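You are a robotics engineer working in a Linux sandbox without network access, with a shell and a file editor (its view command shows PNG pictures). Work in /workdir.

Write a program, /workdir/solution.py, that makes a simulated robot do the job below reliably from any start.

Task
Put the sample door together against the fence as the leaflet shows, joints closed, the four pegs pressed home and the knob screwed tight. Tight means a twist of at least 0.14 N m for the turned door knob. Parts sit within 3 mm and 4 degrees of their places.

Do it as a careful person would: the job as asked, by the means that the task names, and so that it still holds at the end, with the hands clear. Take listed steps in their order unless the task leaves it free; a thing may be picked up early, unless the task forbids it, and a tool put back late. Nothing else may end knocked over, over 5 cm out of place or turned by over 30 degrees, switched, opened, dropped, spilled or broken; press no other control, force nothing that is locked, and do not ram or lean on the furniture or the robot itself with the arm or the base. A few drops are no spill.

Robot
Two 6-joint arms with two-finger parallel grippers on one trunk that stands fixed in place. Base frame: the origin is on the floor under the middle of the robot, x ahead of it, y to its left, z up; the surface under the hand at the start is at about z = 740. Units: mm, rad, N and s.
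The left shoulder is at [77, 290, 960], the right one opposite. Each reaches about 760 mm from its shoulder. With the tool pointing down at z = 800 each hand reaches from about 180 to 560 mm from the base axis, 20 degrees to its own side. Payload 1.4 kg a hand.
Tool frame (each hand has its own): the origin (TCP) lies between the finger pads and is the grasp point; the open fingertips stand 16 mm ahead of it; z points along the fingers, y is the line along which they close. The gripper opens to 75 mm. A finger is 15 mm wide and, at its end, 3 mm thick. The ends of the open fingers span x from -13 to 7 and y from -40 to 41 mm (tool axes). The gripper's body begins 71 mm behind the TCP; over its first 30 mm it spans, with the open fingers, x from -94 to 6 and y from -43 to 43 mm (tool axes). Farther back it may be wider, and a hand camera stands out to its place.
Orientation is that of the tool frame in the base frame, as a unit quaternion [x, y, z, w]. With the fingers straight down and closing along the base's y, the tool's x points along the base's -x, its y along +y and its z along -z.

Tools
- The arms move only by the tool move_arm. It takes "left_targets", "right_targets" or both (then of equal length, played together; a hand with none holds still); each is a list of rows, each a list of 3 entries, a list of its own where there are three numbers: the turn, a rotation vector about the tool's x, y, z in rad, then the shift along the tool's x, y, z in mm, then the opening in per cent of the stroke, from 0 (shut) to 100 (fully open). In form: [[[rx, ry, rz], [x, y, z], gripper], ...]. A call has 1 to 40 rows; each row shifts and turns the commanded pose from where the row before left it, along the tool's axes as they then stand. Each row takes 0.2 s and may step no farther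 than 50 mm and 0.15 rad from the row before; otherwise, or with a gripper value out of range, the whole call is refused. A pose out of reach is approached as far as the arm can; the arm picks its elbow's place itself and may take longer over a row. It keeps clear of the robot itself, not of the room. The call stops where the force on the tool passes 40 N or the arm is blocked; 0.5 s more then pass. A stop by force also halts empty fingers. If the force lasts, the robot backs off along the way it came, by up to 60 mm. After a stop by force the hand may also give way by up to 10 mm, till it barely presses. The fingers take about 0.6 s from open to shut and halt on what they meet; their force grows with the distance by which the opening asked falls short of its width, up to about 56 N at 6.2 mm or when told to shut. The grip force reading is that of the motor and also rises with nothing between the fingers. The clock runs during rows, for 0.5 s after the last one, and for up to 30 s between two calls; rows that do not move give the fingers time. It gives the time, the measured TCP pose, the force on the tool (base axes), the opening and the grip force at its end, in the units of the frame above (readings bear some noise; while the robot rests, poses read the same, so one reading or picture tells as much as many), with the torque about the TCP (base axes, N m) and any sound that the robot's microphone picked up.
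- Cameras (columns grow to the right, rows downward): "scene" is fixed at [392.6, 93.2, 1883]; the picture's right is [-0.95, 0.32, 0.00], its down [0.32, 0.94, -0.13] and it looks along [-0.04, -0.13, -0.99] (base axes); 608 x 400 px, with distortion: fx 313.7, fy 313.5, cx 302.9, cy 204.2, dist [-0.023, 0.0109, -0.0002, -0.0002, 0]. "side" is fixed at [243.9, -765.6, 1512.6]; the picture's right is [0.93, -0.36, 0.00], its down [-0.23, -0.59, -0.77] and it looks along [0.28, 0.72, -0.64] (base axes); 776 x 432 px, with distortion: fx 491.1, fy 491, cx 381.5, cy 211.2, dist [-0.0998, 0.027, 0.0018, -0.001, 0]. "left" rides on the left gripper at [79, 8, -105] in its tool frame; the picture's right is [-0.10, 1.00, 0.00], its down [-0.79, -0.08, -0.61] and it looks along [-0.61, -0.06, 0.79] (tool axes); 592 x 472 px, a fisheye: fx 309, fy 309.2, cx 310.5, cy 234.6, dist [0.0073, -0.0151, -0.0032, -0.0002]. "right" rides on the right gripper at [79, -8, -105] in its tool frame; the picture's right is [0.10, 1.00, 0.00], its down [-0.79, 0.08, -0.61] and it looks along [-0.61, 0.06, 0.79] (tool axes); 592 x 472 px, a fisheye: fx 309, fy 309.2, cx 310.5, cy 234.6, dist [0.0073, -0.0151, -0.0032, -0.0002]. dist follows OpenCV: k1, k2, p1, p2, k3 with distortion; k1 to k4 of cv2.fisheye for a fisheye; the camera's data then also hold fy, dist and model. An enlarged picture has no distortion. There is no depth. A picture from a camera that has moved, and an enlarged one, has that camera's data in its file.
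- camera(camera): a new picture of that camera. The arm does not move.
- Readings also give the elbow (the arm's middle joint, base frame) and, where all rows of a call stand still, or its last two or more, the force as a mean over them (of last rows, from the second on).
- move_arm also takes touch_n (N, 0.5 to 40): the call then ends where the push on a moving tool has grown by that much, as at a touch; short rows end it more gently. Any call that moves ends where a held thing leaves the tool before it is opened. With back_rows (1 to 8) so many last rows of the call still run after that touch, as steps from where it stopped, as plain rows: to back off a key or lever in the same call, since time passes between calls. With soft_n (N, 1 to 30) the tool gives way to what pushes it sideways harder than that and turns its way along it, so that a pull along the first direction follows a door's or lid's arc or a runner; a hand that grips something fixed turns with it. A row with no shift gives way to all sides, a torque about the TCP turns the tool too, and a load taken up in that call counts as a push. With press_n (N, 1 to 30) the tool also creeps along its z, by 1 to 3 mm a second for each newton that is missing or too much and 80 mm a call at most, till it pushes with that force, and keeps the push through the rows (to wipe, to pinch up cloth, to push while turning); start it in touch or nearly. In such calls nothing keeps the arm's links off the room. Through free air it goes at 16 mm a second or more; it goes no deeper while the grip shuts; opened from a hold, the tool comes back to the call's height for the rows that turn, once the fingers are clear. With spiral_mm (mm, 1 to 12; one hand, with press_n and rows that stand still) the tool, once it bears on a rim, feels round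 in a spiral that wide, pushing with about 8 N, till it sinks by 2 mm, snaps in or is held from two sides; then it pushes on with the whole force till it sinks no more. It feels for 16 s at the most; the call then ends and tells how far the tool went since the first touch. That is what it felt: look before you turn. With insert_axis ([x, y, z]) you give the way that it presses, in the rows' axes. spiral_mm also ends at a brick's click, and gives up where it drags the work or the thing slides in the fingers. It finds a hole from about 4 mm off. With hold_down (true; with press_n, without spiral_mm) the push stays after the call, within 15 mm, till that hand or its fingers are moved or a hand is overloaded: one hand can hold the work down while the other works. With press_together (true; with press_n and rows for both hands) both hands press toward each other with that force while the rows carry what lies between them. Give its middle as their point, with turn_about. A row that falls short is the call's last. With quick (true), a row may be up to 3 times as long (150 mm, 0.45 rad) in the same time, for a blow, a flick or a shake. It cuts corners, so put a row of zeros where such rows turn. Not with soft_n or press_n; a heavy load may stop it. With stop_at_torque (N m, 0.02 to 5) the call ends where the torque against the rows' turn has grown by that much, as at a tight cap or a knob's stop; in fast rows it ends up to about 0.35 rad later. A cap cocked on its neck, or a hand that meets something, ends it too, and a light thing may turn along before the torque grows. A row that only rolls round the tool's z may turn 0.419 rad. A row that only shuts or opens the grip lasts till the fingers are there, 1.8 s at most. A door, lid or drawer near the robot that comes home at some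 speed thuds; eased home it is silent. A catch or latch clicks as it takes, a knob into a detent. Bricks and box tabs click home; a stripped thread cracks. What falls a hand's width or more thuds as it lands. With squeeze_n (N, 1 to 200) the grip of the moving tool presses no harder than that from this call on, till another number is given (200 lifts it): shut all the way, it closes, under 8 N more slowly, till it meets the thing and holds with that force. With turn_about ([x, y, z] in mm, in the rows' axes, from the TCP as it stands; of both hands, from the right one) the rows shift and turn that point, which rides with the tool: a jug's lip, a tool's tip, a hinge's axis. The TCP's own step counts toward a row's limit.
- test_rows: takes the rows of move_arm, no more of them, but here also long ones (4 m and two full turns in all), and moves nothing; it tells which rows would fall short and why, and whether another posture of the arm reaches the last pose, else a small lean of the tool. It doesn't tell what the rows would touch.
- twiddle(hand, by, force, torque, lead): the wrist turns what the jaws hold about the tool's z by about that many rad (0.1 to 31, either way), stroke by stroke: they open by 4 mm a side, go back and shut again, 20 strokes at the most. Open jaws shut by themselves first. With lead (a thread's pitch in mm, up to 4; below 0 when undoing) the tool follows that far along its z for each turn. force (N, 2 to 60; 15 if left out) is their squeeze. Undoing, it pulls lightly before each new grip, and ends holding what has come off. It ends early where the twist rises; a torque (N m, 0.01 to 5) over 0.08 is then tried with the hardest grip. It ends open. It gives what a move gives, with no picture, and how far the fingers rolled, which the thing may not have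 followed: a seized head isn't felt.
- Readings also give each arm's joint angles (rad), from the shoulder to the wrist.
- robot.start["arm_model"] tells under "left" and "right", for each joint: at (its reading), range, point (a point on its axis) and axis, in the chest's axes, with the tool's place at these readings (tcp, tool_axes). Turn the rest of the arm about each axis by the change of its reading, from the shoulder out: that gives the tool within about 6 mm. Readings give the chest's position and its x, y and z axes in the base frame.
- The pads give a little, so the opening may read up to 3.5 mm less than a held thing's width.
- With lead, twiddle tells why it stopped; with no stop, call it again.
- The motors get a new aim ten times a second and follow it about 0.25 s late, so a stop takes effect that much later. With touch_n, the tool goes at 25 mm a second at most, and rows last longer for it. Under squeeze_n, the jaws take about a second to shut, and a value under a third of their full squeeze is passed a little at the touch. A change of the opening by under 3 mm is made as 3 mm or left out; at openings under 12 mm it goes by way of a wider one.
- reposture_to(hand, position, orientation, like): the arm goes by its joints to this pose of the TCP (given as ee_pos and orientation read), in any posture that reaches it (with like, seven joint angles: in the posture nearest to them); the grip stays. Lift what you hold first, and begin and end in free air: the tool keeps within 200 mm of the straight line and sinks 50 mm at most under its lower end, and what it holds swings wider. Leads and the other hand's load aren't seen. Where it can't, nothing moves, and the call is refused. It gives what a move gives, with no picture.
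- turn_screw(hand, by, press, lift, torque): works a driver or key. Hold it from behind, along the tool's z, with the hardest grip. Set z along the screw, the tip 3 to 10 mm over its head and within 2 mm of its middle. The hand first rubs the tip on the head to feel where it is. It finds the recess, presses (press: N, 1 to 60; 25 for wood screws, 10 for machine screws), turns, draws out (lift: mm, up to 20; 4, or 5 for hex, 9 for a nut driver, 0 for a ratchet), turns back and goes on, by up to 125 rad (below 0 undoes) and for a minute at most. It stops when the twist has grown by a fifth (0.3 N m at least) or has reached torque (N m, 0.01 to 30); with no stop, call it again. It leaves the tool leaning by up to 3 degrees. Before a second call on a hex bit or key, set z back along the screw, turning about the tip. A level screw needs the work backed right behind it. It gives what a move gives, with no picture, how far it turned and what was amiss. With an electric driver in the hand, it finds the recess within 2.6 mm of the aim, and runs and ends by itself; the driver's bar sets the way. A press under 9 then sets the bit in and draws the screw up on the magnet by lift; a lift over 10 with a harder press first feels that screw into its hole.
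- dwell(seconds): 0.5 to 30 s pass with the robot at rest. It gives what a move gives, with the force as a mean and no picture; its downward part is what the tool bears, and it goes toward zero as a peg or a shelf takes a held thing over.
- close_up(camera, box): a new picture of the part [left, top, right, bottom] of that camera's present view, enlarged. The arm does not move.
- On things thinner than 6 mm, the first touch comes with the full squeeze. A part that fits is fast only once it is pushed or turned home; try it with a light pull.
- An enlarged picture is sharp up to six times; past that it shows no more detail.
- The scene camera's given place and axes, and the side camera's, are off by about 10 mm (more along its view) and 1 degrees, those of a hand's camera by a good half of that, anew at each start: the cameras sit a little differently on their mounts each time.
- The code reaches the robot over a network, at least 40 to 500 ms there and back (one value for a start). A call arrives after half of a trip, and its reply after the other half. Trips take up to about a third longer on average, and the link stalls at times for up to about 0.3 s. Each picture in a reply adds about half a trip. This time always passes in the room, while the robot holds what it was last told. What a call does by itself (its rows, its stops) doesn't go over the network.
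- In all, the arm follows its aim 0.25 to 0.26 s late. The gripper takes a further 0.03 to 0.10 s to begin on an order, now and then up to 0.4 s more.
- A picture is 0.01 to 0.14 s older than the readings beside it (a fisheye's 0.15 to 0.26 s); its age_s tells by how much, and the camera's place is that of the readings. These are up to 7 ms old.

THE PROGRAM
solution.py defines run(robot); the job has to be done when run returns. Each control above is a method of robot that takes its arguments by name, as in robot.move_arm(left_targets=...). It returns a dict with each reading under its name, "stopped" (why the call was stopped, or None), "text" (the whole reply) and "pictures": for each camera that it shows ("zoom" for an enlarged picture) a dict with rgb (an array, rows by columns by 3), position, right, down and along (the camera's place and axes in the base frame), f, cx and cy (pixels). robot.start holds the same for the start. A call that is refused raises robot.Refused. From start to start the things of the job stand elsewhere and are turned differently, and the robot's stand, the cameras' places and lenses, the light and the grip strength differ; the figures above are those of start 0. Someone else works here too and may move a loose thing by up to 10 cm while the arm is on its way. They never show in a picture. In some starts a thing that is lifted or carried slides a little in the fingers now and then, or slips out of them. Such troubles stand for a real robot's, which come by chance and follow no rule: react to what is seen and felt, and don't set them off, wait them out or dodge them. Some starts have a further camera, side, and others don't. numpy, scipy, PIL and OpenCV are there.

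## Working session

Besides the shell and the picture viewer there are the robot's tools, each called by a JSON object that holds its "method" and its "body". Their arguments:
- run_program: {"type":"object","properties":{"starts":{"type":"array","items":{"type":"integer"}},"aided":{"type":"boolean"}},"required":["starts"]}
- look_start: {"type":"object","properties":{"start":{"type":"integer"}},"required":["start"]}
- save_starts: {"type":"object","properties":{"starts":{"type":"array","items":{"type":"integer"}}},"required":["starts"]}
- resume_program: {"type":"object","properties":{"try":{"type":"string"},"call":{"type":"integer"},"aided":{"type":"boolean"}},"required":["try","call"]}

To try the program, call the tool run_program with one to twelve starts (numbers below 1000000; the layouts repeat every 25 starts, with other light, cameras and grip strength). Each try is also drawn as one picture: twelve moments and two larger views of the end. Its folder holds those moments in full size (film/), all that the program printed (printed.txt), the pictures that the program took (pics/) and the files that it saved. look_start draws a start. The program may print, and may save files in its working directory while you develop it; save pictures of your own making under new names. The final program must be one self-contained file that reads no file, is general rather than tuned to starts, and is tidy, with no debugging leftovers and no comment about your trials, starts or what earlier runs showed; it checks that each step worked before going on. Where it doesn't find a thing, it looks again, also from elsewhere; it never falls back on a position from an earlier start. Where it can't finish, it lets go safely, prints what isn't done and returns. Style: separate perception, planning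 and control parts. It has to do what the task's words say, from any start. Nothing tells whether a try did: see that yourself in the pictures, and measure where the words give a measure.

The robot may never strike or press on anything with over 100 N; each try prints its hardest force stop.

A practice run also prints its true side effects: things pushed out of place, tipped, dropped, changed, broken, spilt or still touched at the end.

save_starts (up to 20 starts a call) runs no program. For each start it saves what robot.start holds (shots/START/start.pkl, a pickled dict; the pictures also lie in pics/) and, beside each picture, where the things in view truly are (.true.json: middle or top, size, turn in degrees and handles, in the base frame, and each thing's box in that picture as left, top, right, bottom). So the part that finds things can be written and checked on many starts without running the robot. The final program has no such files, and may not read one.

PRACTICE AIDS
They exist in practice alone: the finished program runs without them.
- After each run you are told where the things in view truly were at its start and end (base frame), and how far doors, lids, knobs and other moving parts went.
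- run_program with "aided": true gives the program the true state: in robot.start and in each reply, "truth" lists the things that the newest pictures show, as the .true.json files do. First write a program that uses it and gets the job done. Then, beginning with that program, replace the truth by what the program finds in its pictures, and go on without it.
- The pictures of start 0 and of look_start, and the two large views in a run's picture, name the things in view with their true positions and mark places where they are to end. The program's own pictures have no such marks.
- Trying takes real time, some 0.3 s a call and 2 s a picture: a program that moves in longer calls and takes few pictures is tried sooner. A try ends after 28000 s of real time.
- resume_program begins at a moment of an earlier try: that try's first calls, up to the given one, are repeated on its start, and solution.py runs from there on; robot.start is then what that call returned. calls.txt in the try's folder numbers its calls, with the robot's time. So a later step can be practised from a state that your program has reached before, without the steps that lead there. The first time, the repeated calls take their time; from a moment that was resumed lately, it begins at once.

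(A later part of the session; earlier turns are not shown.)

```bash
cd /workdir && ls && wc -l src/* && ls runs | tail -30
```

```text
build.py
dev
pics
runs
shots
showtruth.py
showtruth2.py
solution.py
src
start0
truth.txt
    14 src/00_head.py
    84 src/10_geometry.py
   217 src/20_models.py
   435 src/30_vision.py
   222 src/35_search.py
   212 src/38_bench.py
   479 src/40_planning.py
   499 src/50_arm.py
   460 src/60_skills.py
   225 src/70_job.py
  2847 total
037_start113
037_start115
037_start119
037_start123
038_start123
039_start104
039_start108
039_start112
039_start207
039_start210
039_start216
039_start217
039_start218
039_start220
039_start221
039_start222
039_start224
040_start217
041_start207
041_start210
041_start220
041_start221
041_start224
041_start301
041_start305
041_start308
041_start312
041_start315
041_start319
041_start323
```

```bash
cd /workdir && cat src/00_head.py src/10_geometry.py src/20_models.py
```

```text
"""Puts the sample door together against the fence of its kit board."""
import collections
import contextlib
import functools
import itertools
import math

import cv2
import numpy as np
from scipy.linalg import block_diag
from scipy.spatial import ConvexHull, cKDTree
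from scipy.spatial.transform import Rotation
from scipy.special import ndtr

# ----------------------------------------------------------------------------
# Geometry (mm, rad; a pose is a 4 x 4 matrix)
# ----------------------------------------------------------------------------

def rotation(vector):
    return Rotation.from_rotvec(np.array(vector, float)).as_matrix()


def rotation_vector(matrix):
    return Rotation.from_matrix(matrix).as_rotvec()


def pose(place=(0, 0, 0), turn=None):
    out = np.eye(4)
    out[:3, 3] = place
    if turn is not None:
        out[:3, :3] = turn
    return out


def flat(x, y, yaw=0.0, z=0.0):
    """A level pose."""
    return pose((x, y, z), rotation((0, 0, yaw)))


def inverse(p):
    return pose(-p[:3, :3].T @ p[:3, 3], p[:3, :3].T)


def carry(p, points):
    return np.asarray(points, float) @ p[:3, :3].T + p[:3, 3]


def nudge(p, step):
    """Shift a pose and turn it about its own origin, both along the outer axes."""
    return pose(p[:3, 3] + step[:3], rotation(step[3:]) @ p[:3, :3])


def shifted(p, x=0.0, y=0.0, z=0.0):
    return pose(p[:3, 3] + (x, y, z), p[:3, :3])


def gap(a, b):
    """The step that nudges pose a to pose b."""
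    return np.r_[b[:3, 3] - a[:3, 3], rotation_vector(b[:3, :3] @ a[:3, :3].T)]


def blend(a, b, share):
    return nudge(a, share * gap(a, b))


def twice(turn):
    """Applies a turn to both halves of a step."""
    return np.kron(np.eye(2), turn)


def yaw_of(p):
    return math.atan2(p[1, 0] - p[0, 1], p[0, 0] + p[1, 1])


def heading(tool):
    """The yaw of a hand that points about down: 0 with the fingers closing along y."""
    return math.atan2(-tool[0, 1], tool[1, 1])


def lean_of(p):
    return math.acos(np.clip(p[2, 2], -1, 1))


def wrap(angle):
    return (angle + math.pi) % (2 * math.pi) - math.pi


def unit(v):
    v = np.asarray(v, float)
    return v / np.maximum(np.linalg.norm(v, axis=-1, keepdims=True), 1e-12)


def spread(shift, turn_deg, lift=None, lean_deg=None):
    """Standard deviations of a pose: sideways, upward, leaning and about the vertical."""
    lift = shift if lift is None else lift
    lean = math.radians(turn_deg if lean_deg is None else lean_deg)
    return np.array([shift, shift, lift, lean, lean, math.radians(turn_deg)])


# ----------------------------------------------------------------------------
# Perception: what the things look like
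#
# Places are given in the kit's frame: the origin lies in the middle of the kit
# board's top, x points at the fence, y to the left and z up.
# ----------------------------------------------------------------------------

PINE, CEDAR, WALNUT, FELT, BLACK, STEEL, UNKNOWN, TABLE, DESK_MAT = range(9)

KIT_HALF = np.array([147.5, 430.0])
KIT_HEIGHT = 17.0
TABLE_HEIGHT = 740.0
FENCE_X = 131.0
HOLDER_Y = -375.0
HOLDER_XS = (5.0, 43.0, 81.0, 119.0)
THICKNESS = 18.0
HOLE_INSET = 6.0
HOLE_Y = 110.0
PEG_LENGTH = 35.0
PEG_FOOT = 2.0
STUD_TOP = 29.0
KNOB_HEIGHT = 28.0
KNOB_HEAD = 20.5
FLAT_PARTS = ("grooved stile", "tongued stile", "rail", "board")
ROUND_PARTS = ("peg", "knob")


class Solid:
    """A convex piece of one material."""

    def __init__(self, corners, material):
        self.corners = np.array(corners, float)
        self.material = material
        hull = ConvexHull(self.corners)
        _, first, face = np.unique(hull.equations.round(4) + 0.0, axis=0,
                                   return_index=True, return_inverse=True)
        face = face.ravel()
        self.planes = hull.equations[first]
        self.edges = sorted({tuple(sorted(set(hull.simplices[a]) & set(hull.simplices[b])))
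                             for a, neighbours in enumerate(hull.neighbors)
                             for b in neighbours if face[a] != face[b]})


class Shape:
    """Convex pieces and round marks (x, y, z, radius), with points along all their edges."""

    def __init__(self, solids, marks=(), step=2.5):
        self.solids = solids
        points, tangents = [], []
        for solid in solids:
            for a, b in solid.edges:
                run = solid.corners[b] - solid.corners[a]
                length = np.linalg.norm(run)
                count = max(1, int(length / step)) if length > 1 else 0
                points += [solid.corners[a] + run * (k + 0.5) / count for k in range(count)]
                tangents += [run / length] * count
        plain = len(points)
        for x, y, z, radius in marks:
            for angle in np.arange(12) * math.pi / 6:
                points.append((x + radius * math.cos(angle), y + radius * math.sin(angle), z))
                tangents.append((-math.sin(angle), math.cos(angle), 0))
        self.points = np.array(points)
        self.tangents = np.array(tangents)
        self.marked = np.arange(len(points)) >= plain
        self.corners = np.vstack([solid.corners for solid in solids])
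        self.low = self.corners.min(axis=0)
        self.high = self.corners.max(axis=0)
        self.middle = (self.low + self.high) / 2


def box(xs, ys, zs):
    return list(itertools.product(xs, ys, zs))


def both(value):
    return (-value, value)


def mirrored(corners, x=1, y=1):
    return np.array(corners, float) * (x, y, 1)


def turned(profile, sides=20):
    """Corners of a round piece, from its (radius, height) profile."""
    angles = np.arange(sides) * 2 * math.pi / sides
    grow = 2 / (1 + math.cos(math.pi / sides))
    return [(grow * r * math.cos(a), grow * r * math.sin(a), z) for r, z in profile for a in angles]


def kit_shape():
    x, y = KIT_HALF
    solids = [Solid(box(both(x), both(y), (-16, -0.05)), PINE),
              Solid(box(both(x - 0.4), both(y - 0.4), (-1, 0)), FELT),
              Solid(box((FENCE_X, 145), both(146), (0, 14)), PINE),
              Solid(box((-10, 134), (HOLDER_Y - 15, HOLDER_Y + 15), (0, 14)), PINE)]
    solids += [Solid(box((102, FENCE_X), (131 * side, 146 * side), (0, 14)), PINE) for side in both(1)]
    screws = [(a, b * side, 14, 3) for side in both(1) for a, b in ((138.5, 90), (108, 138.5), (126, 138.5))]
    return Shape(solids, screws, step=4)


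def stile_shape(tongued):
    """Long along y. The mortises open toward +x in the tongued stile, toward -x in the grooved one."""
    slot = (5.4, 12.6)
    pieces = [box(both(19), both(130), (0, slot[0])), box(both(19), both(130), (slot[1], THICKNESS)),
              box(both(19), (122.4, 130), slot), box(both(19), (-130, -122.4), slot),
              box((-19, -9), both(122.4), slot), box((-9, 19 if tongued else 12), both(97.6), slot)]
    facing = 1 if tongued else -1
    solids = [Solid(mirrored(piece, x=facing), PINE) for piece in pieces]
    if tongued:
        solids.append(Solid(box((19, 22.5), both(91), (6, 12)) + box((24,), both(91), (7.5, 10.5)), PINE))
        solids.append(Solid(turned([(2, THICKNESS), (2, STUD_TOP - 0.6), (1.4, STUD_TOP)], 12), STEEL))
    return Shape(solids, [(facing * HOLE_INSET, y, THICKNESS, 4.25) for y in both(HOLE_Y)])


def rail_shape():
    """Long along x, with the groove toward +y."""
    tenon = box((72, 96), (-11, 13), (6, 12)) + box((99,), (-9, 11), (7.5, 10.5))
    pieces = [box(both(72), both(19), (0, 5.2)), box(both(72), both(19), (12.8, THICKNESS)),
              box(both(72), (-19, 13), (5.2, 12.8)), tenon, mirrored(tenon, x=-1)]
    return Shape([Solid(piece, PINE) for piece in pieces], [(x, 1, 12, 4.7) for x in both(85)])


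def board_shape():
    """Long along y, with the tongue toward +x."""
    def face(inner, shoulder, outer):
        return (box(both(18), both(90.5), (inner, shoulder)) + box(both(16.8), both(91.7), (inner, shoulder))
                + box(both(16.5), both(91.7), (outer,)))
    tongue = box((-12, 21.5), both(96.6), (6, 12)) + box((23,), both(95.1), (7.5, 10.5))
    return Shape([Solid(piece, CEDAR) for piece in (face(12.6, 16.5, THICKNESS), face(5.4, 1.5, 0), tongue)])


@functools.lru_cache(maxsize=None)
def finger_shape(opening):
    """Both fingers, in the tool's frame."""
    tip = box((-6.1, 6.5), (-0.6, 1.9), (16,))
    kink = box((-29.5, 7.1), (0.2, 6.3), (-11.4,))
    root = box((-67.5, 7.2), (3.2, 23), (-52,))
    return Shape([Solid(mirrored(np.add(piece, (0, opening / 2, 0)), y=side), BLACK)
                  for piece in (tip + kink, kink + root) for side in both(1)], step=1.5)


SHAPES = {
    "kit": kit_shape(),
    "grooved stile": stile_shape(False),
    "tongued stile": stile_shape(True),
    "rail": rail_shape(),
    "board": board_shape(),
    "peg": Shape([Solid(turned([(2.8, 0), (4, 4), (4, PEG_LENGTH)], 16), WALNUT)], step=1.2),
    "knob": Shape([Solid(turned([(11, 0), (11, 12.5)]), WALNUT),
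                   Solid(turned([(11, 12.5), (15.5, 16), (15.5, 25), (12, KNOB_HEIGHT)]), WALNUT)]),
    "palm": Shape([Solid(box((-110, 14), both(70), (-110, -54)), BLACK)], step=500),
}


class Body:
    """A shape at a pose, and how far that pose may be off."""

    def __init__(self, kind, place, doubt=None, shape=None):
        self.kind = kind
        self.shape = shape or SHAPES[kind]
        self.pose = place
        self.doubt = doubt

    @property
    def middle(self):
        return carry(self.pose, self.shape.middle)

    @property
    def bottom(self):
        return carry(self.pose, self.shape.corners)[:, 2].min()

    @property
    def axes(self):
        """The axes of the doubt: its own, but the kit's for a round part."""
        return twice(np.eye(3) if self.kind in ROUND_PARTS else self.pose[:3, :3])

    @property
    def covariance(self):
        return self.axes * self.doubt ** 2 @ self.axes.T

    @property
    def has_fallen(self):
        return self.kind in ROUND_PARTS and lean_of(self.pose) > 0.6


def cast(bodies, origin, directions):
    """What rays meet first: distance, index of the body, material and the surface's normal."""
    count = len(directions)
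    reach = np.full(count, 1e5)
    owner = np.full(count, -1)
    material = np.full(count, UNKNOWN)
    normal = np.tile((0.0, 0.0, 1.0), (count, 1))
    for index, body in enumerate(bodies):
        start = carry(inverse(body.pose), origin)
        local = directions @ body.pose[:3, :3]
        local[local == 0] = 1e-9
        low, high = (body.shape.low - start) / local, (body.shape.high - start) / local
        near = np.flatnonzero(np.minimum(low, high).max(axis=1) < np.maximum(low, high).min(axis=1))
        for solid in body.shape.solids if len(near) else ():
            slope = local[near] @ solid.planes[:, :3].T
            slope[slope == 0] = 1e-9
            distance = -(solid.planes[:, :3] @ start + solid.planes[:, 3]) / slope
            entries = np.where(slope < 0, distance, -np.inf)
            entry = entries.max(axis=1)
            hit = (entry > 0) & (entry < np.where(slope > 0, distance, np.inf).min(axis=1)) & (entry < reach[near])
            rays = near[hit]
            reach[rays], owner[rays], material[rays] = entry[hit], index, solid.material
            normal[rays] = solid.planes[entries[hit].argmax(axis=1), :3] @ body.pose[:3, :3].T
    return reach, owner, material, normal


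def depth_in(body, points):
    """How deep points lie in a body; below 0, at least how far outside."""
    local = carry(inverse(body.pose), points)
    return np.max([-(local @ solid.planes[:, :3].T + solid.planes[:, 3]).max(axis=-1)
                   for solid in body.shape.solids], axis=0)
```

```bash
cd /workdir && cat src/38_bench.py src/70_job.py
```

```text
# ----------------------------------------------------------------------------
# Perception: keeping track of the bench
# ----------------------------------------------------------------------------

LIKELY_KIT = flat(485, -30, 0, TABLE_HEIGHT + KIT_HEIGHT)
LEAST_DOUBT = level_doubt(0.3, 0.12)
STILL_THERE = 0.28


class Trouble(Exception):
    """A step didn't work out."""


def on_sight_line(eye, seen, before):
    """A picture hardly tells how far off a small thing is. In the hand it stays put, or it slides along its axis."""
    sight, away = unit(seen[:3, 3] - eye), before[:3, 3] - eye
    distance = sight @ away
    if np.linalg.norm(distance * sight - away) > 1.6 and abs(sight @ before[:3, 2]) < 0.9:
        distance = np.linalg.lstsq(np.stack([sight, before[:3, 2]], axis=1), away, rcond=None)[0][0]
    return pose(eye + distance * sight, seen[:3, :3])


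class Bench:
    """Where the kit and its parts are, as the cameras have shown them."""

    def __init__(self, robot):
        self.robot = robot
        self.kit = Body("kit", np.eye(4))
        self.parts = []
        self.built_in = set()
        self.ties = {}
        self.mistaken = []
        self.frame = LIKELY_KIT
        self.felt = {}
        self.stale = True

    @property
    def bodies(self):
        return [self.kit] + self.parts

    def others(self, *parts):
        return [body for body in self.bodies if body not in parts]

    def of_kind(self, kind):
        return [part for part in self.parts if part.kind == kind]

    def missing(self, kind):
        return LOOSE_PARTS[kind] - len(self.of_kind(kind))

    def tie(self, part, host, place):
        """A part that sits fast on another is no longer judged by itself: it goes where its host goes."""
        self.built_in.add(part)
        self.ties[part] = host, inverse(host.pose) @ place
        self.move_tied()

    def move_tied(self):
        for part, (host, place) in self.ties.items():
            part.pose = host.pose @ place

    def unsettle(self):
        """After a push, any part of the door may have moved a little."""
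        for part in self.parts:
            if abs(part.middle[1]) < 140:
                part.doubt = np.maximum(part.doubt, level_doubt(1.2, 1))

    def overview(self):
        """Enlarged views of the kit and the table round it from the scene camera."""
        picture = self.robot.camera(camera="scene")["pictures"]["scene"]
        whole = find_kit(picture, self.frame)
        if whole is None:
            raise Trouble("the kit board doesn't show in the scene camera")
        self.frame = stated_pose(picture) @ inverse(whole.pose)
        views = []
        for y in (-310, 0, 310):
            corners = whole.pixels(np.array(box((-230, 190), (y - 190, y + 190), (0,)), float))
            limits = np.r_[np.maximum(corners.min(axis=0), 0), np.minimum(corners.max(axis=0), whole.size - 1)]
            picture = self.robot.close_up(camera="scene", box=[int(limit) for limit in limits])["pictures"]["zoom"]
            place = inverse(self.frame) @ stated_pose(picture)
            view = View(picture, place, about_origin(place, np.diag(spread(2, 0.2, 4, 0.3) ** 2)))
            view.balance([self.kit], whole.felt)
            Fit(view, self.bodies, [self.kit], {}, (5, 4, 3, 2))
            views.append(view)
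        return views

    def survey(self):
        """With both hands empty and out of the way, check the known parts and find the missing ones."""
        views = self.overview()
        known, self.parts, unsure = self.parts, [], []
        holder = [Body("peg", flat(x, HOLDER_Y, 0, PEG_FOOT), level_doubt(0.5, 0.01)) for x in HOLDER_XS]
        for part in known or [Body("grooved stile", flat(FENCE_X - 19, 0), level_doubt(2, 1))] + holder:
            view, rest = clearest(views, part.middle), [self.kit] + [other for other in known if other is not part]
            seen = Body(part.kind, part.pose, np.maximum(part.doubt, level_doubt(1.5, 1)))
            if part not in self.ties and examine(view, rest, seen)[0] > STILL_THERE:
                if np.linalg.norm(seen.middle - part.middle) > 2:
                    part.pose, part.doubt = seen.pose, seen.doubt
                self.parts.append(part)
            elif part in self.built_in:
                self.parts.append(part)
            elif (standing_out(view, rest + [part], part) or 0) > 0.4:
                unsure.append(part)
        self.move_tied()
        self.find_missing(views, self.mistaken)
        for part in unsure:
            if self.missing(part.kind) and not any(overlap(part, other) for other in self.parts):
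                self.parts.append(part)
        self.stale = False

    def find_missing(self, views, ruled_out=()):
        for kind in LOOSE_PARTS:
            if self.missing(kind):
                self.parts += search(views, self.bodies, kind, self.missing(kind), ruled_out)

    def hand_view(self, arm):
        """A picture from a hand, set where the arm's calibration has it."""
        picture = arm.picture()
        if arm.mount is None:
            rough = View(picture, arm.tool @ arm.stated_mount, None)
            rough.balance(self.bodies + hand_bodies(arm.tool, arm.opening))
            arm.mount = fit_mount(picture, arm.stated_mount, np.diag(spread(6, 0.4) ** 2), arm.opening, rough.felt)[0].pose
        camera, covariance = arm.calibration.expect(arm.joints, arm.play, arm.mount)
        view = View(picture, camera, covariance, hand_bodies(arm.tool, arm.opening))
        if arm.held:
            arm.held.pose = arm.tool @ arm.hold
            view.riders.append(arm.held)
        view.balance(self.bodies + view.riders, self.felt.get(arm.side))
        return view

    def align(self, view, unsure):
        """Fit a hand's camera, and the parts, to its picture."""
        bodies = self.bodies + view.riders
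        wanted = [body for body in bodies if body.kind not in ("fingers", "palm") and body not in self.ties]
        priors = {item: item.pose for item in [view] + wanted}
        ahead = carry(view.pose, [[0, 0, 150]])
        if pixel_doubt(view, ahead, view.pose[:3, 3], view.covariance) > 5:
            place_camera(view, bodies)
            view.balance(bodies, view.felt)
            priors.update({rider: rider.pose for rider in view.riders})
        fit = Fit(view, bodies, wanted, priors)
        for body in (body for body in unsure if body in wanted):
            alone = fit_alone(view, bodies, body, fit.priors[body])
            if alone.beats(fit, body):
                fit = Fit(view, bodies, wanted, fit.priors | {body: alone.priors[body]}, (4, 2.5, 2))
            body.pose = fit.poses[body]
        return fit

    def look(self, arm, *unsure):
        """Look through a hand's camera. This corrects the arm's calibration, the parts in view and the one held."""
        view = self.hand_view(arm)
        unsure = [*unsure, arm.held] if arm.held else unsure
        before = {body: body.pose for body in self.parts + view.riders}
        expected, covariance = view.pose, view.covariance
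        for widening in (1, 3, 8):
            view.covariance = covariance * widening ** 2
            fit = self.align(view, unsure)
            if fit.share > 0.4:
                break
            view.pose = expected
            for body, place in before.items():
                body.pose = place
        else:
            raise Trouble(f"the kit doesn't show as expected in the {arm.side} camera")
        arm.calibration.learn(view.pose, fit.covariance)
        self.felt[arm.side] = view.felt
        if arm.held:
            tool = view.pose @ inverse(arm.mount)
            if arm.held.kind in ROUND_PARTS and arm.held.doubt[2] > 1:
                arm.held.pose = on_sight_line(view.pose[:3, 3], arm.held.pose, tool @ arm.hold)
            arm.hold = inverse(tool) @ arm.held.pose
        for part in (part for part in self.parts if part not in self.ties):
            if fit.counts[part] > 100 and fit.shares[part] < 0.4:
                self.follow(view, part, fit.shares[part])
            elif fit.shares[part] > 0.3 and is_level(part):
                part.doubt = np.maximum(fit.doubts[part], LEAST_DOUBT)
            elif not is_level(part):
                bring_to_rest(part, view.pose[:3, 3], self.others(part))
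        self.move_tied()
        return view, fit

    def follow(self, view, part, share):
        """Look near by for a part that fits badly where it was."""
        seen = Body(part.kind, part.pose, np.maximum(part.doubt, level_doubt(6, 3)))
        score = examine(view, self.others(part), seen)[0]
        if score > max(FOUND, share + 0.1):
            part.pose, part.doubt = seen.pose, np.maximum(part.doubt, level_doubt(1, 0.5))
        elif share < 0.2:
            self.stale = True

    def inspect(self, arm, part):
        """Look at a part before touching it: is it there, and which way round? If not, is it near by?"""
        part.doubt = np.maximum(part.doubt, level_doubt(2, 1.5))
        view, _ = self.look(arm, part)
        others = self.others(part)
        options = [Body(part.kind, part.pose, np.maximum(part.doubt, level_doubt(2, 1.5)))]
        if part.kind in FLAT_PARTS:
            options.append(reversed_body(options[0]))
            if at_the_edge(*part.middle[:2]).any():
                options += layings(part.kind, *part.middle[:2], yaw_of(part.pose), others)
        elif part.bottom > ground(others, part.middle) - 2:
            options += postures(part.kind, view.pose[:3, 3], part.middle, others)
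        score, seen = likeliest(view, others, options)
        if score < STILL_THERE:
            self.stale = True
            seen = next(iter(search([view], others, part.kind, 1)), None)
        if seen is None:
            if part.kind in ROUND_PARTS and part not in self.built_in:
                self.parts.remove(part)
                self.mistaken.append(part)
            self.built_in -= {part} - set(self.ties)
            raise Trouble(f"the {part.kind} isn't where it was")
        if seen is not options[0]:
            part.pose, part.doubt = seen.pose, seen.doubt

# ----------------------------------------------------------------------------
# The job
# ----------------------------------------------------------------------------

TRIES = 8


class Job:
    """Does whatever the bench shows to be next in the leaflet's order, till nothing is left."""

    def __init__(self, robot):
        self.worker = Worker(robot)
        self.bench = self.worker.bench
        self.door = Door(self.bench)
        self.begun = set()
        self.tries = collections.Counter()
        self.pushes = collections.Counter()
        self.silent = collections.Counter()
        self.closed_at = None
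        self.tight = False

    def next_step(self):
        """What isn't done yet, and the method with its arguments that does it; None when the door is finished."""
        filled, strays = self.door.filled(), self.door.strays()
        empty = next((slot for slot in SLOTS if slot not in filled), None)
        short = self.short_slots(filled)
        holes = [] if empty else [functools.partial(self.door.hole, slot, side, filled[slot]) for slot, side in HOLES]
        pegged = [self.door.standing_at("peg", hole()) in self.bench.ties for hole in holes]
        wanted = empty.kind if empty else "knob" if all(pegged) else "peg"
        if strays and (short or [part.kind for part in strays] != [wanted]):
            return f"clearing the {strays[0].kind} out of the way", self.clear, strays[0]
        upcoming = TONGUED if TONGUED in filled and filled[TONGUED].pose[0, 3] < TONGUED.mouth - 10 else empty
        crooked = set(short) <= {upcoming} and self.crooked_rail(upcoming, filled)
        if crooked:
            return f"squaring the rails for {upcoming.name}", self.square, crooked, filled[crooked]
        if short:
            last = list(filled)[-1]
            slot = next((slot for slot in short if slot in RAILS and last is not TONGUED), last)
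            return f"pushing {slot.name} home", self.push_home, slot, filled[slot]
        if not empty and abs(filled[TONGUED].pose[1, 3]) > (1.2 if self.tight else 2.5):
            return "squaring the door", self.shift, filled[TONGUED], lambda: 0.0
        if empty:
            return f"laying {empty.name}", self.lay, empty
        if not all(pegged):
            number = pegged.index(False)
            return f"pressing peg {number + 1} home", self.fit_peg, holes[number], filled[HOLES[number][0]]
        if not self.tight:
            return "screwing the knob tight", self.fit_knob, functools.partial(self.door.stud, filled[TONGUED])
        return None

    def short_slots(self, filled):
        """The slots whose parts have yet to be pushed home.

        The tongued stile takes all others along. It is closed by a firm push, and again if it has given since.
        """
        if TONGUED in filled and filled[TONGUED].pose[0, 3] > TONGUED.mouth:
            return [TONGUED] if self.closed_at is None or filled[TONGUED].pose[0, 3] < self.closed_at - 0.9 else []
        return [slot for slot, part in filled.items() if slot.lacking(part) > 2.5]

    def crooked_rail(self, slot, filled):
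        """The rail whose rear tenon has to be set right before a slot's part can come in; None if both will do."""
        if slot not in (*BOARDS, TONGUED):
            return None
        outward = [(self.door.tenon(rail, filled[rail], -1)[1] - filled[GROOVED].pose[1, 3]) * side - HOLE_Y
                   for rail, side in zip(RAILS, both(1))]
        narrowest, widest, skew = (-1.2, 1.2, 2.5) if slot is TONGUED else (-2.5, 6, 3.5)
        if narrowest < sum(outward) < widest and abs(outward[1] - outward[0]) / 2 < skew:
            return None
        return RAILS[np.argmax(np.abs(outward))]

    def choose(self, kind, goal):
        """The loose part of a kind to take next: one that is in the way, else the nearest that a hand can take."""
        if not any(part.kind == kind for part in self.door.loose()):
            self.worker.survey()
            self.worker.scout(kind)
        strays = self.door.strays()

        def rank(part):
            awkward = part.has_fallen or part.bottom < -5 or not is_level(part)
            return part not in strays, awkward, round(part.middle[0] / 20), -abs(part.middle[1])
        parts = sorted((part for part in self.door.loose() if part.kind == kind), key=rank)
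        if not parts:
            raise Trouble(f"no loose {kind} is to be seen")
        return next((part for part in parts if len(parts) == 1 or self.worker.planner.fetch(part, goal)), parts[0])

    def clear(self, part):
        self.worker.take(part, Goal([], usual_grips(part.kind)), aside=True)

    def lay(self, slot, part=None):
        """Set a part down at the entry of its slot. One that has got stuck on its way in is drawn back first."""
        arm = self.worker.take(part or self.choose(slot.kind, slot.goal), slot.goal)
        if part and arm.load[0, 3] > slot.entry[0, 3] + 2:
            self.worker.withdraw(arm, slot.entry[0, 3])
        self.pushes[slot] = 0
        tolerance = spread(1.5, 1.5, 1.2, 1) if slot in BOARDS else np.r_[1.5, 0.6, spread(0, 0.7, 1.2, 1)[2:]]
        point = (-slot.rear * 99, 1, 0) if slot in RAILS else (0, 0, 0)
        self.worker.put(arm, lambda: self.door.entry(slot), tolerance, point)

    def push_home(self, slot, part):
        """Push a part home, more firmly each time. A rail that is caught at its mortise is set straight first.

        A part that stays short after all that is laid anew.
        """
        tries = self.pushes[slot]
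        self.pushes[slot] += 1
        inside = part.pose[0, 3] > slot.mouth + 12
        if tries >= (5 if inside or slot is TONGUED else 3) and slot.lacking(part) > 2.5 and not self.door.pegged:
            self.lay(slot, part)
        elif slot is TONGUED:
            self.close(part, tries)
        else:
            if tries and slot in RAILS and not inside:
                place = self.door.straight(slot, part) @ flat(0, -0.7 * tries)
                self.worker.steer(part, shoulder_grips(-slot.rear), place)
            hanging = math.copysign(55, yaw_of(part.pose)) if slot in BOARDS and abs(yaw_of(part.pose)) > 0.045 else 0
            self.worker.shove(part, lambda: self.door.home(slot, part), slot.rear_face, min(3 + 4 * tries, 12), hanging)
        if slot.lacking(part) <= 2.5:
            self.pushes[slot] = 0
            filled = self.door.filled()
            for held in RAILS if slot is TONGUED else {slot} & {*BOARDS}:
                self.bench.tie(filled[held], filled[GROOVED], filled[GROOVED].pose @ inverse(GROOVED.place) @ held.place)

    def close(self, stile, tries):
        """Line the tongued stile up and push it over the tenons. If one end hangs back, that end is pushed level first."""
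        line = functools.partial(self.door.middle_line, TONGUED)
        if stile.pose[0, 3] < TONGUED.mouth + 4 and abs(line() - stile.pose[1, 3]) > ON_LINE / (2 if tries else 1):
            self.shift(stile, line)
        x, yaw = stile.pose[0, 3], yaw_of(stile.pose)
        if abs(yaw) > 0.02 and TONGUED.mouth - 3 < x < TONGUED.place[0, 3] - 4:
            aim = flat(x + HOLE_Y * abs(yaw) + 2, stile.pose[1, 3])
            self.worker.shove(stile, lambda: aim, TONGUED.rear_face, 4.0, math.copysign(80, yaw))
            return
        self.worker.shove(stile, lambda: self.door.home(TONGUED, stile), TONGUED.rear_face, 8.0,
                          mouth=TONGUED.mouth if x < TONGUED.mouth + 4 else None)
        if TONGUED.lacking(stile) <= 2:
            self.closed_at = min(stile.pose[0, 3], TONGUED.place[0, 3] + 0.3)

    def shift(self, stile, line):
        """Push the tongued stile by one of its ends till its middle lies on a line."""
        face = (0, 1 if stile.pose[1, 3] > line() else -1)
        self.worker.inch(stile, lambda: shifted(stile.pose, y=line() - stile.pose[1, 3]), face)

    def square(self, slot, rail):
        self.worker.steer(rail, tenon_grips(slot.rear), self.door.straight(slot, rail))

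    def fit_peg(self, hole, stile):
        """A peg is home once it has been heard to snap in. If it stays high, the frame is closed again first."""
        goal = Goal([hole(), raised(hole(), PEG_SEAT - THICKNESS)], usual_grips("peg"))
        standing = self.door.standing_at("peg", hole())
        peg = standing or self.choose("peg", goal)
        arm = self.worker.take(peg, goal)
        snaps = arm.snaps
        if standing:
            self.worker.sink(arm, hole())
        else:
            self.worker.seek(arm, hole)
        self.door.pegged = self.door.filled()
        self.bench.built_in.update([peg, *self.door.pegged.values()])
        self.worker.press(arm, snaps)
        height = max(arm.load[2, 3], PEG_SEAT)
        self.worker.let_go(arm, pose((*hole()[:2, 3], height)))
        if arm.snaps == snaps:
            if height > PEG_SEAT + 3:
                self.closed_at = None
                raise Trouble("the peg sticks in its hole")
            self.silent[peg] += 1
            if self.silent[peg] < 3:
                raise Trouble("the peg hasn't snapped in")
            print(f"While {self.task}: it is down as far as it goes, but it wasn't heard to snap in.")
        self.bench.tie(peg, stile, raised(hole(), PEG_SEAT - THICKNESS))

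    def fit_knob(self, stud):
        goal = Goal([raised(stud(), -8)], round_grips("knob", (TURNING_TILT,)))
        knob = self.door.standing_at("knob", stud())
        if knob is None:
            knob = self.choose("knob", goal)
            self.worker.start_thread(self.worker.take(knob, goal), stud)
        self.bench.built_in.add(knob)
        grip = goal.grips[0]
        arm = max(self.worker.arms, key=lambda arm: np.subtract(*self.worker.planner.sweep(arm, knob.pose, grip.tool))
                  - 0.8 * arm.parked)
        self.worker.screw(arm, knob, stud, grip)
        self.tight, self.closed_at = True, None

    def advance(self):
        """Do the next step. Tells if there was none left."""
        if self.bench.stale:
            self.worker.survey()
        step = self.next_step()
        if step is None:
            return True
        self.task, method, *arguments = step
        if self.task not in self.begun:
            self.begun.add(self.task)
            self.tries.clear()
        self.tries[self.task] += 1
        method(*arguments)
        return False

    def run(self):
        self.task = "finding the parts"
        for _ in range(120):
            try:
                if self.advance():
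                    self.worker.survey()
                    if self.next_step() is None:
                        print("The door is finished.")
                        return
            except Trouble as trouble:
                print(f"While {self.task}: {trouble}.")
                self.tries["trouble"] += 0.4
                with contextlib.suppress(Trouble):
                    self.worker.recover()
            if max(self.tries.values(), default=0) > TRIES:
                break
        print(f"Not done: {self.task} and the steps after it.")
        with contextlib.suppress(Trouble):
            self.worker.recover()
            for arm in self.worker.arms:
                self.worker.park(arm)


def run(robot):
    Job(robot).run()
```

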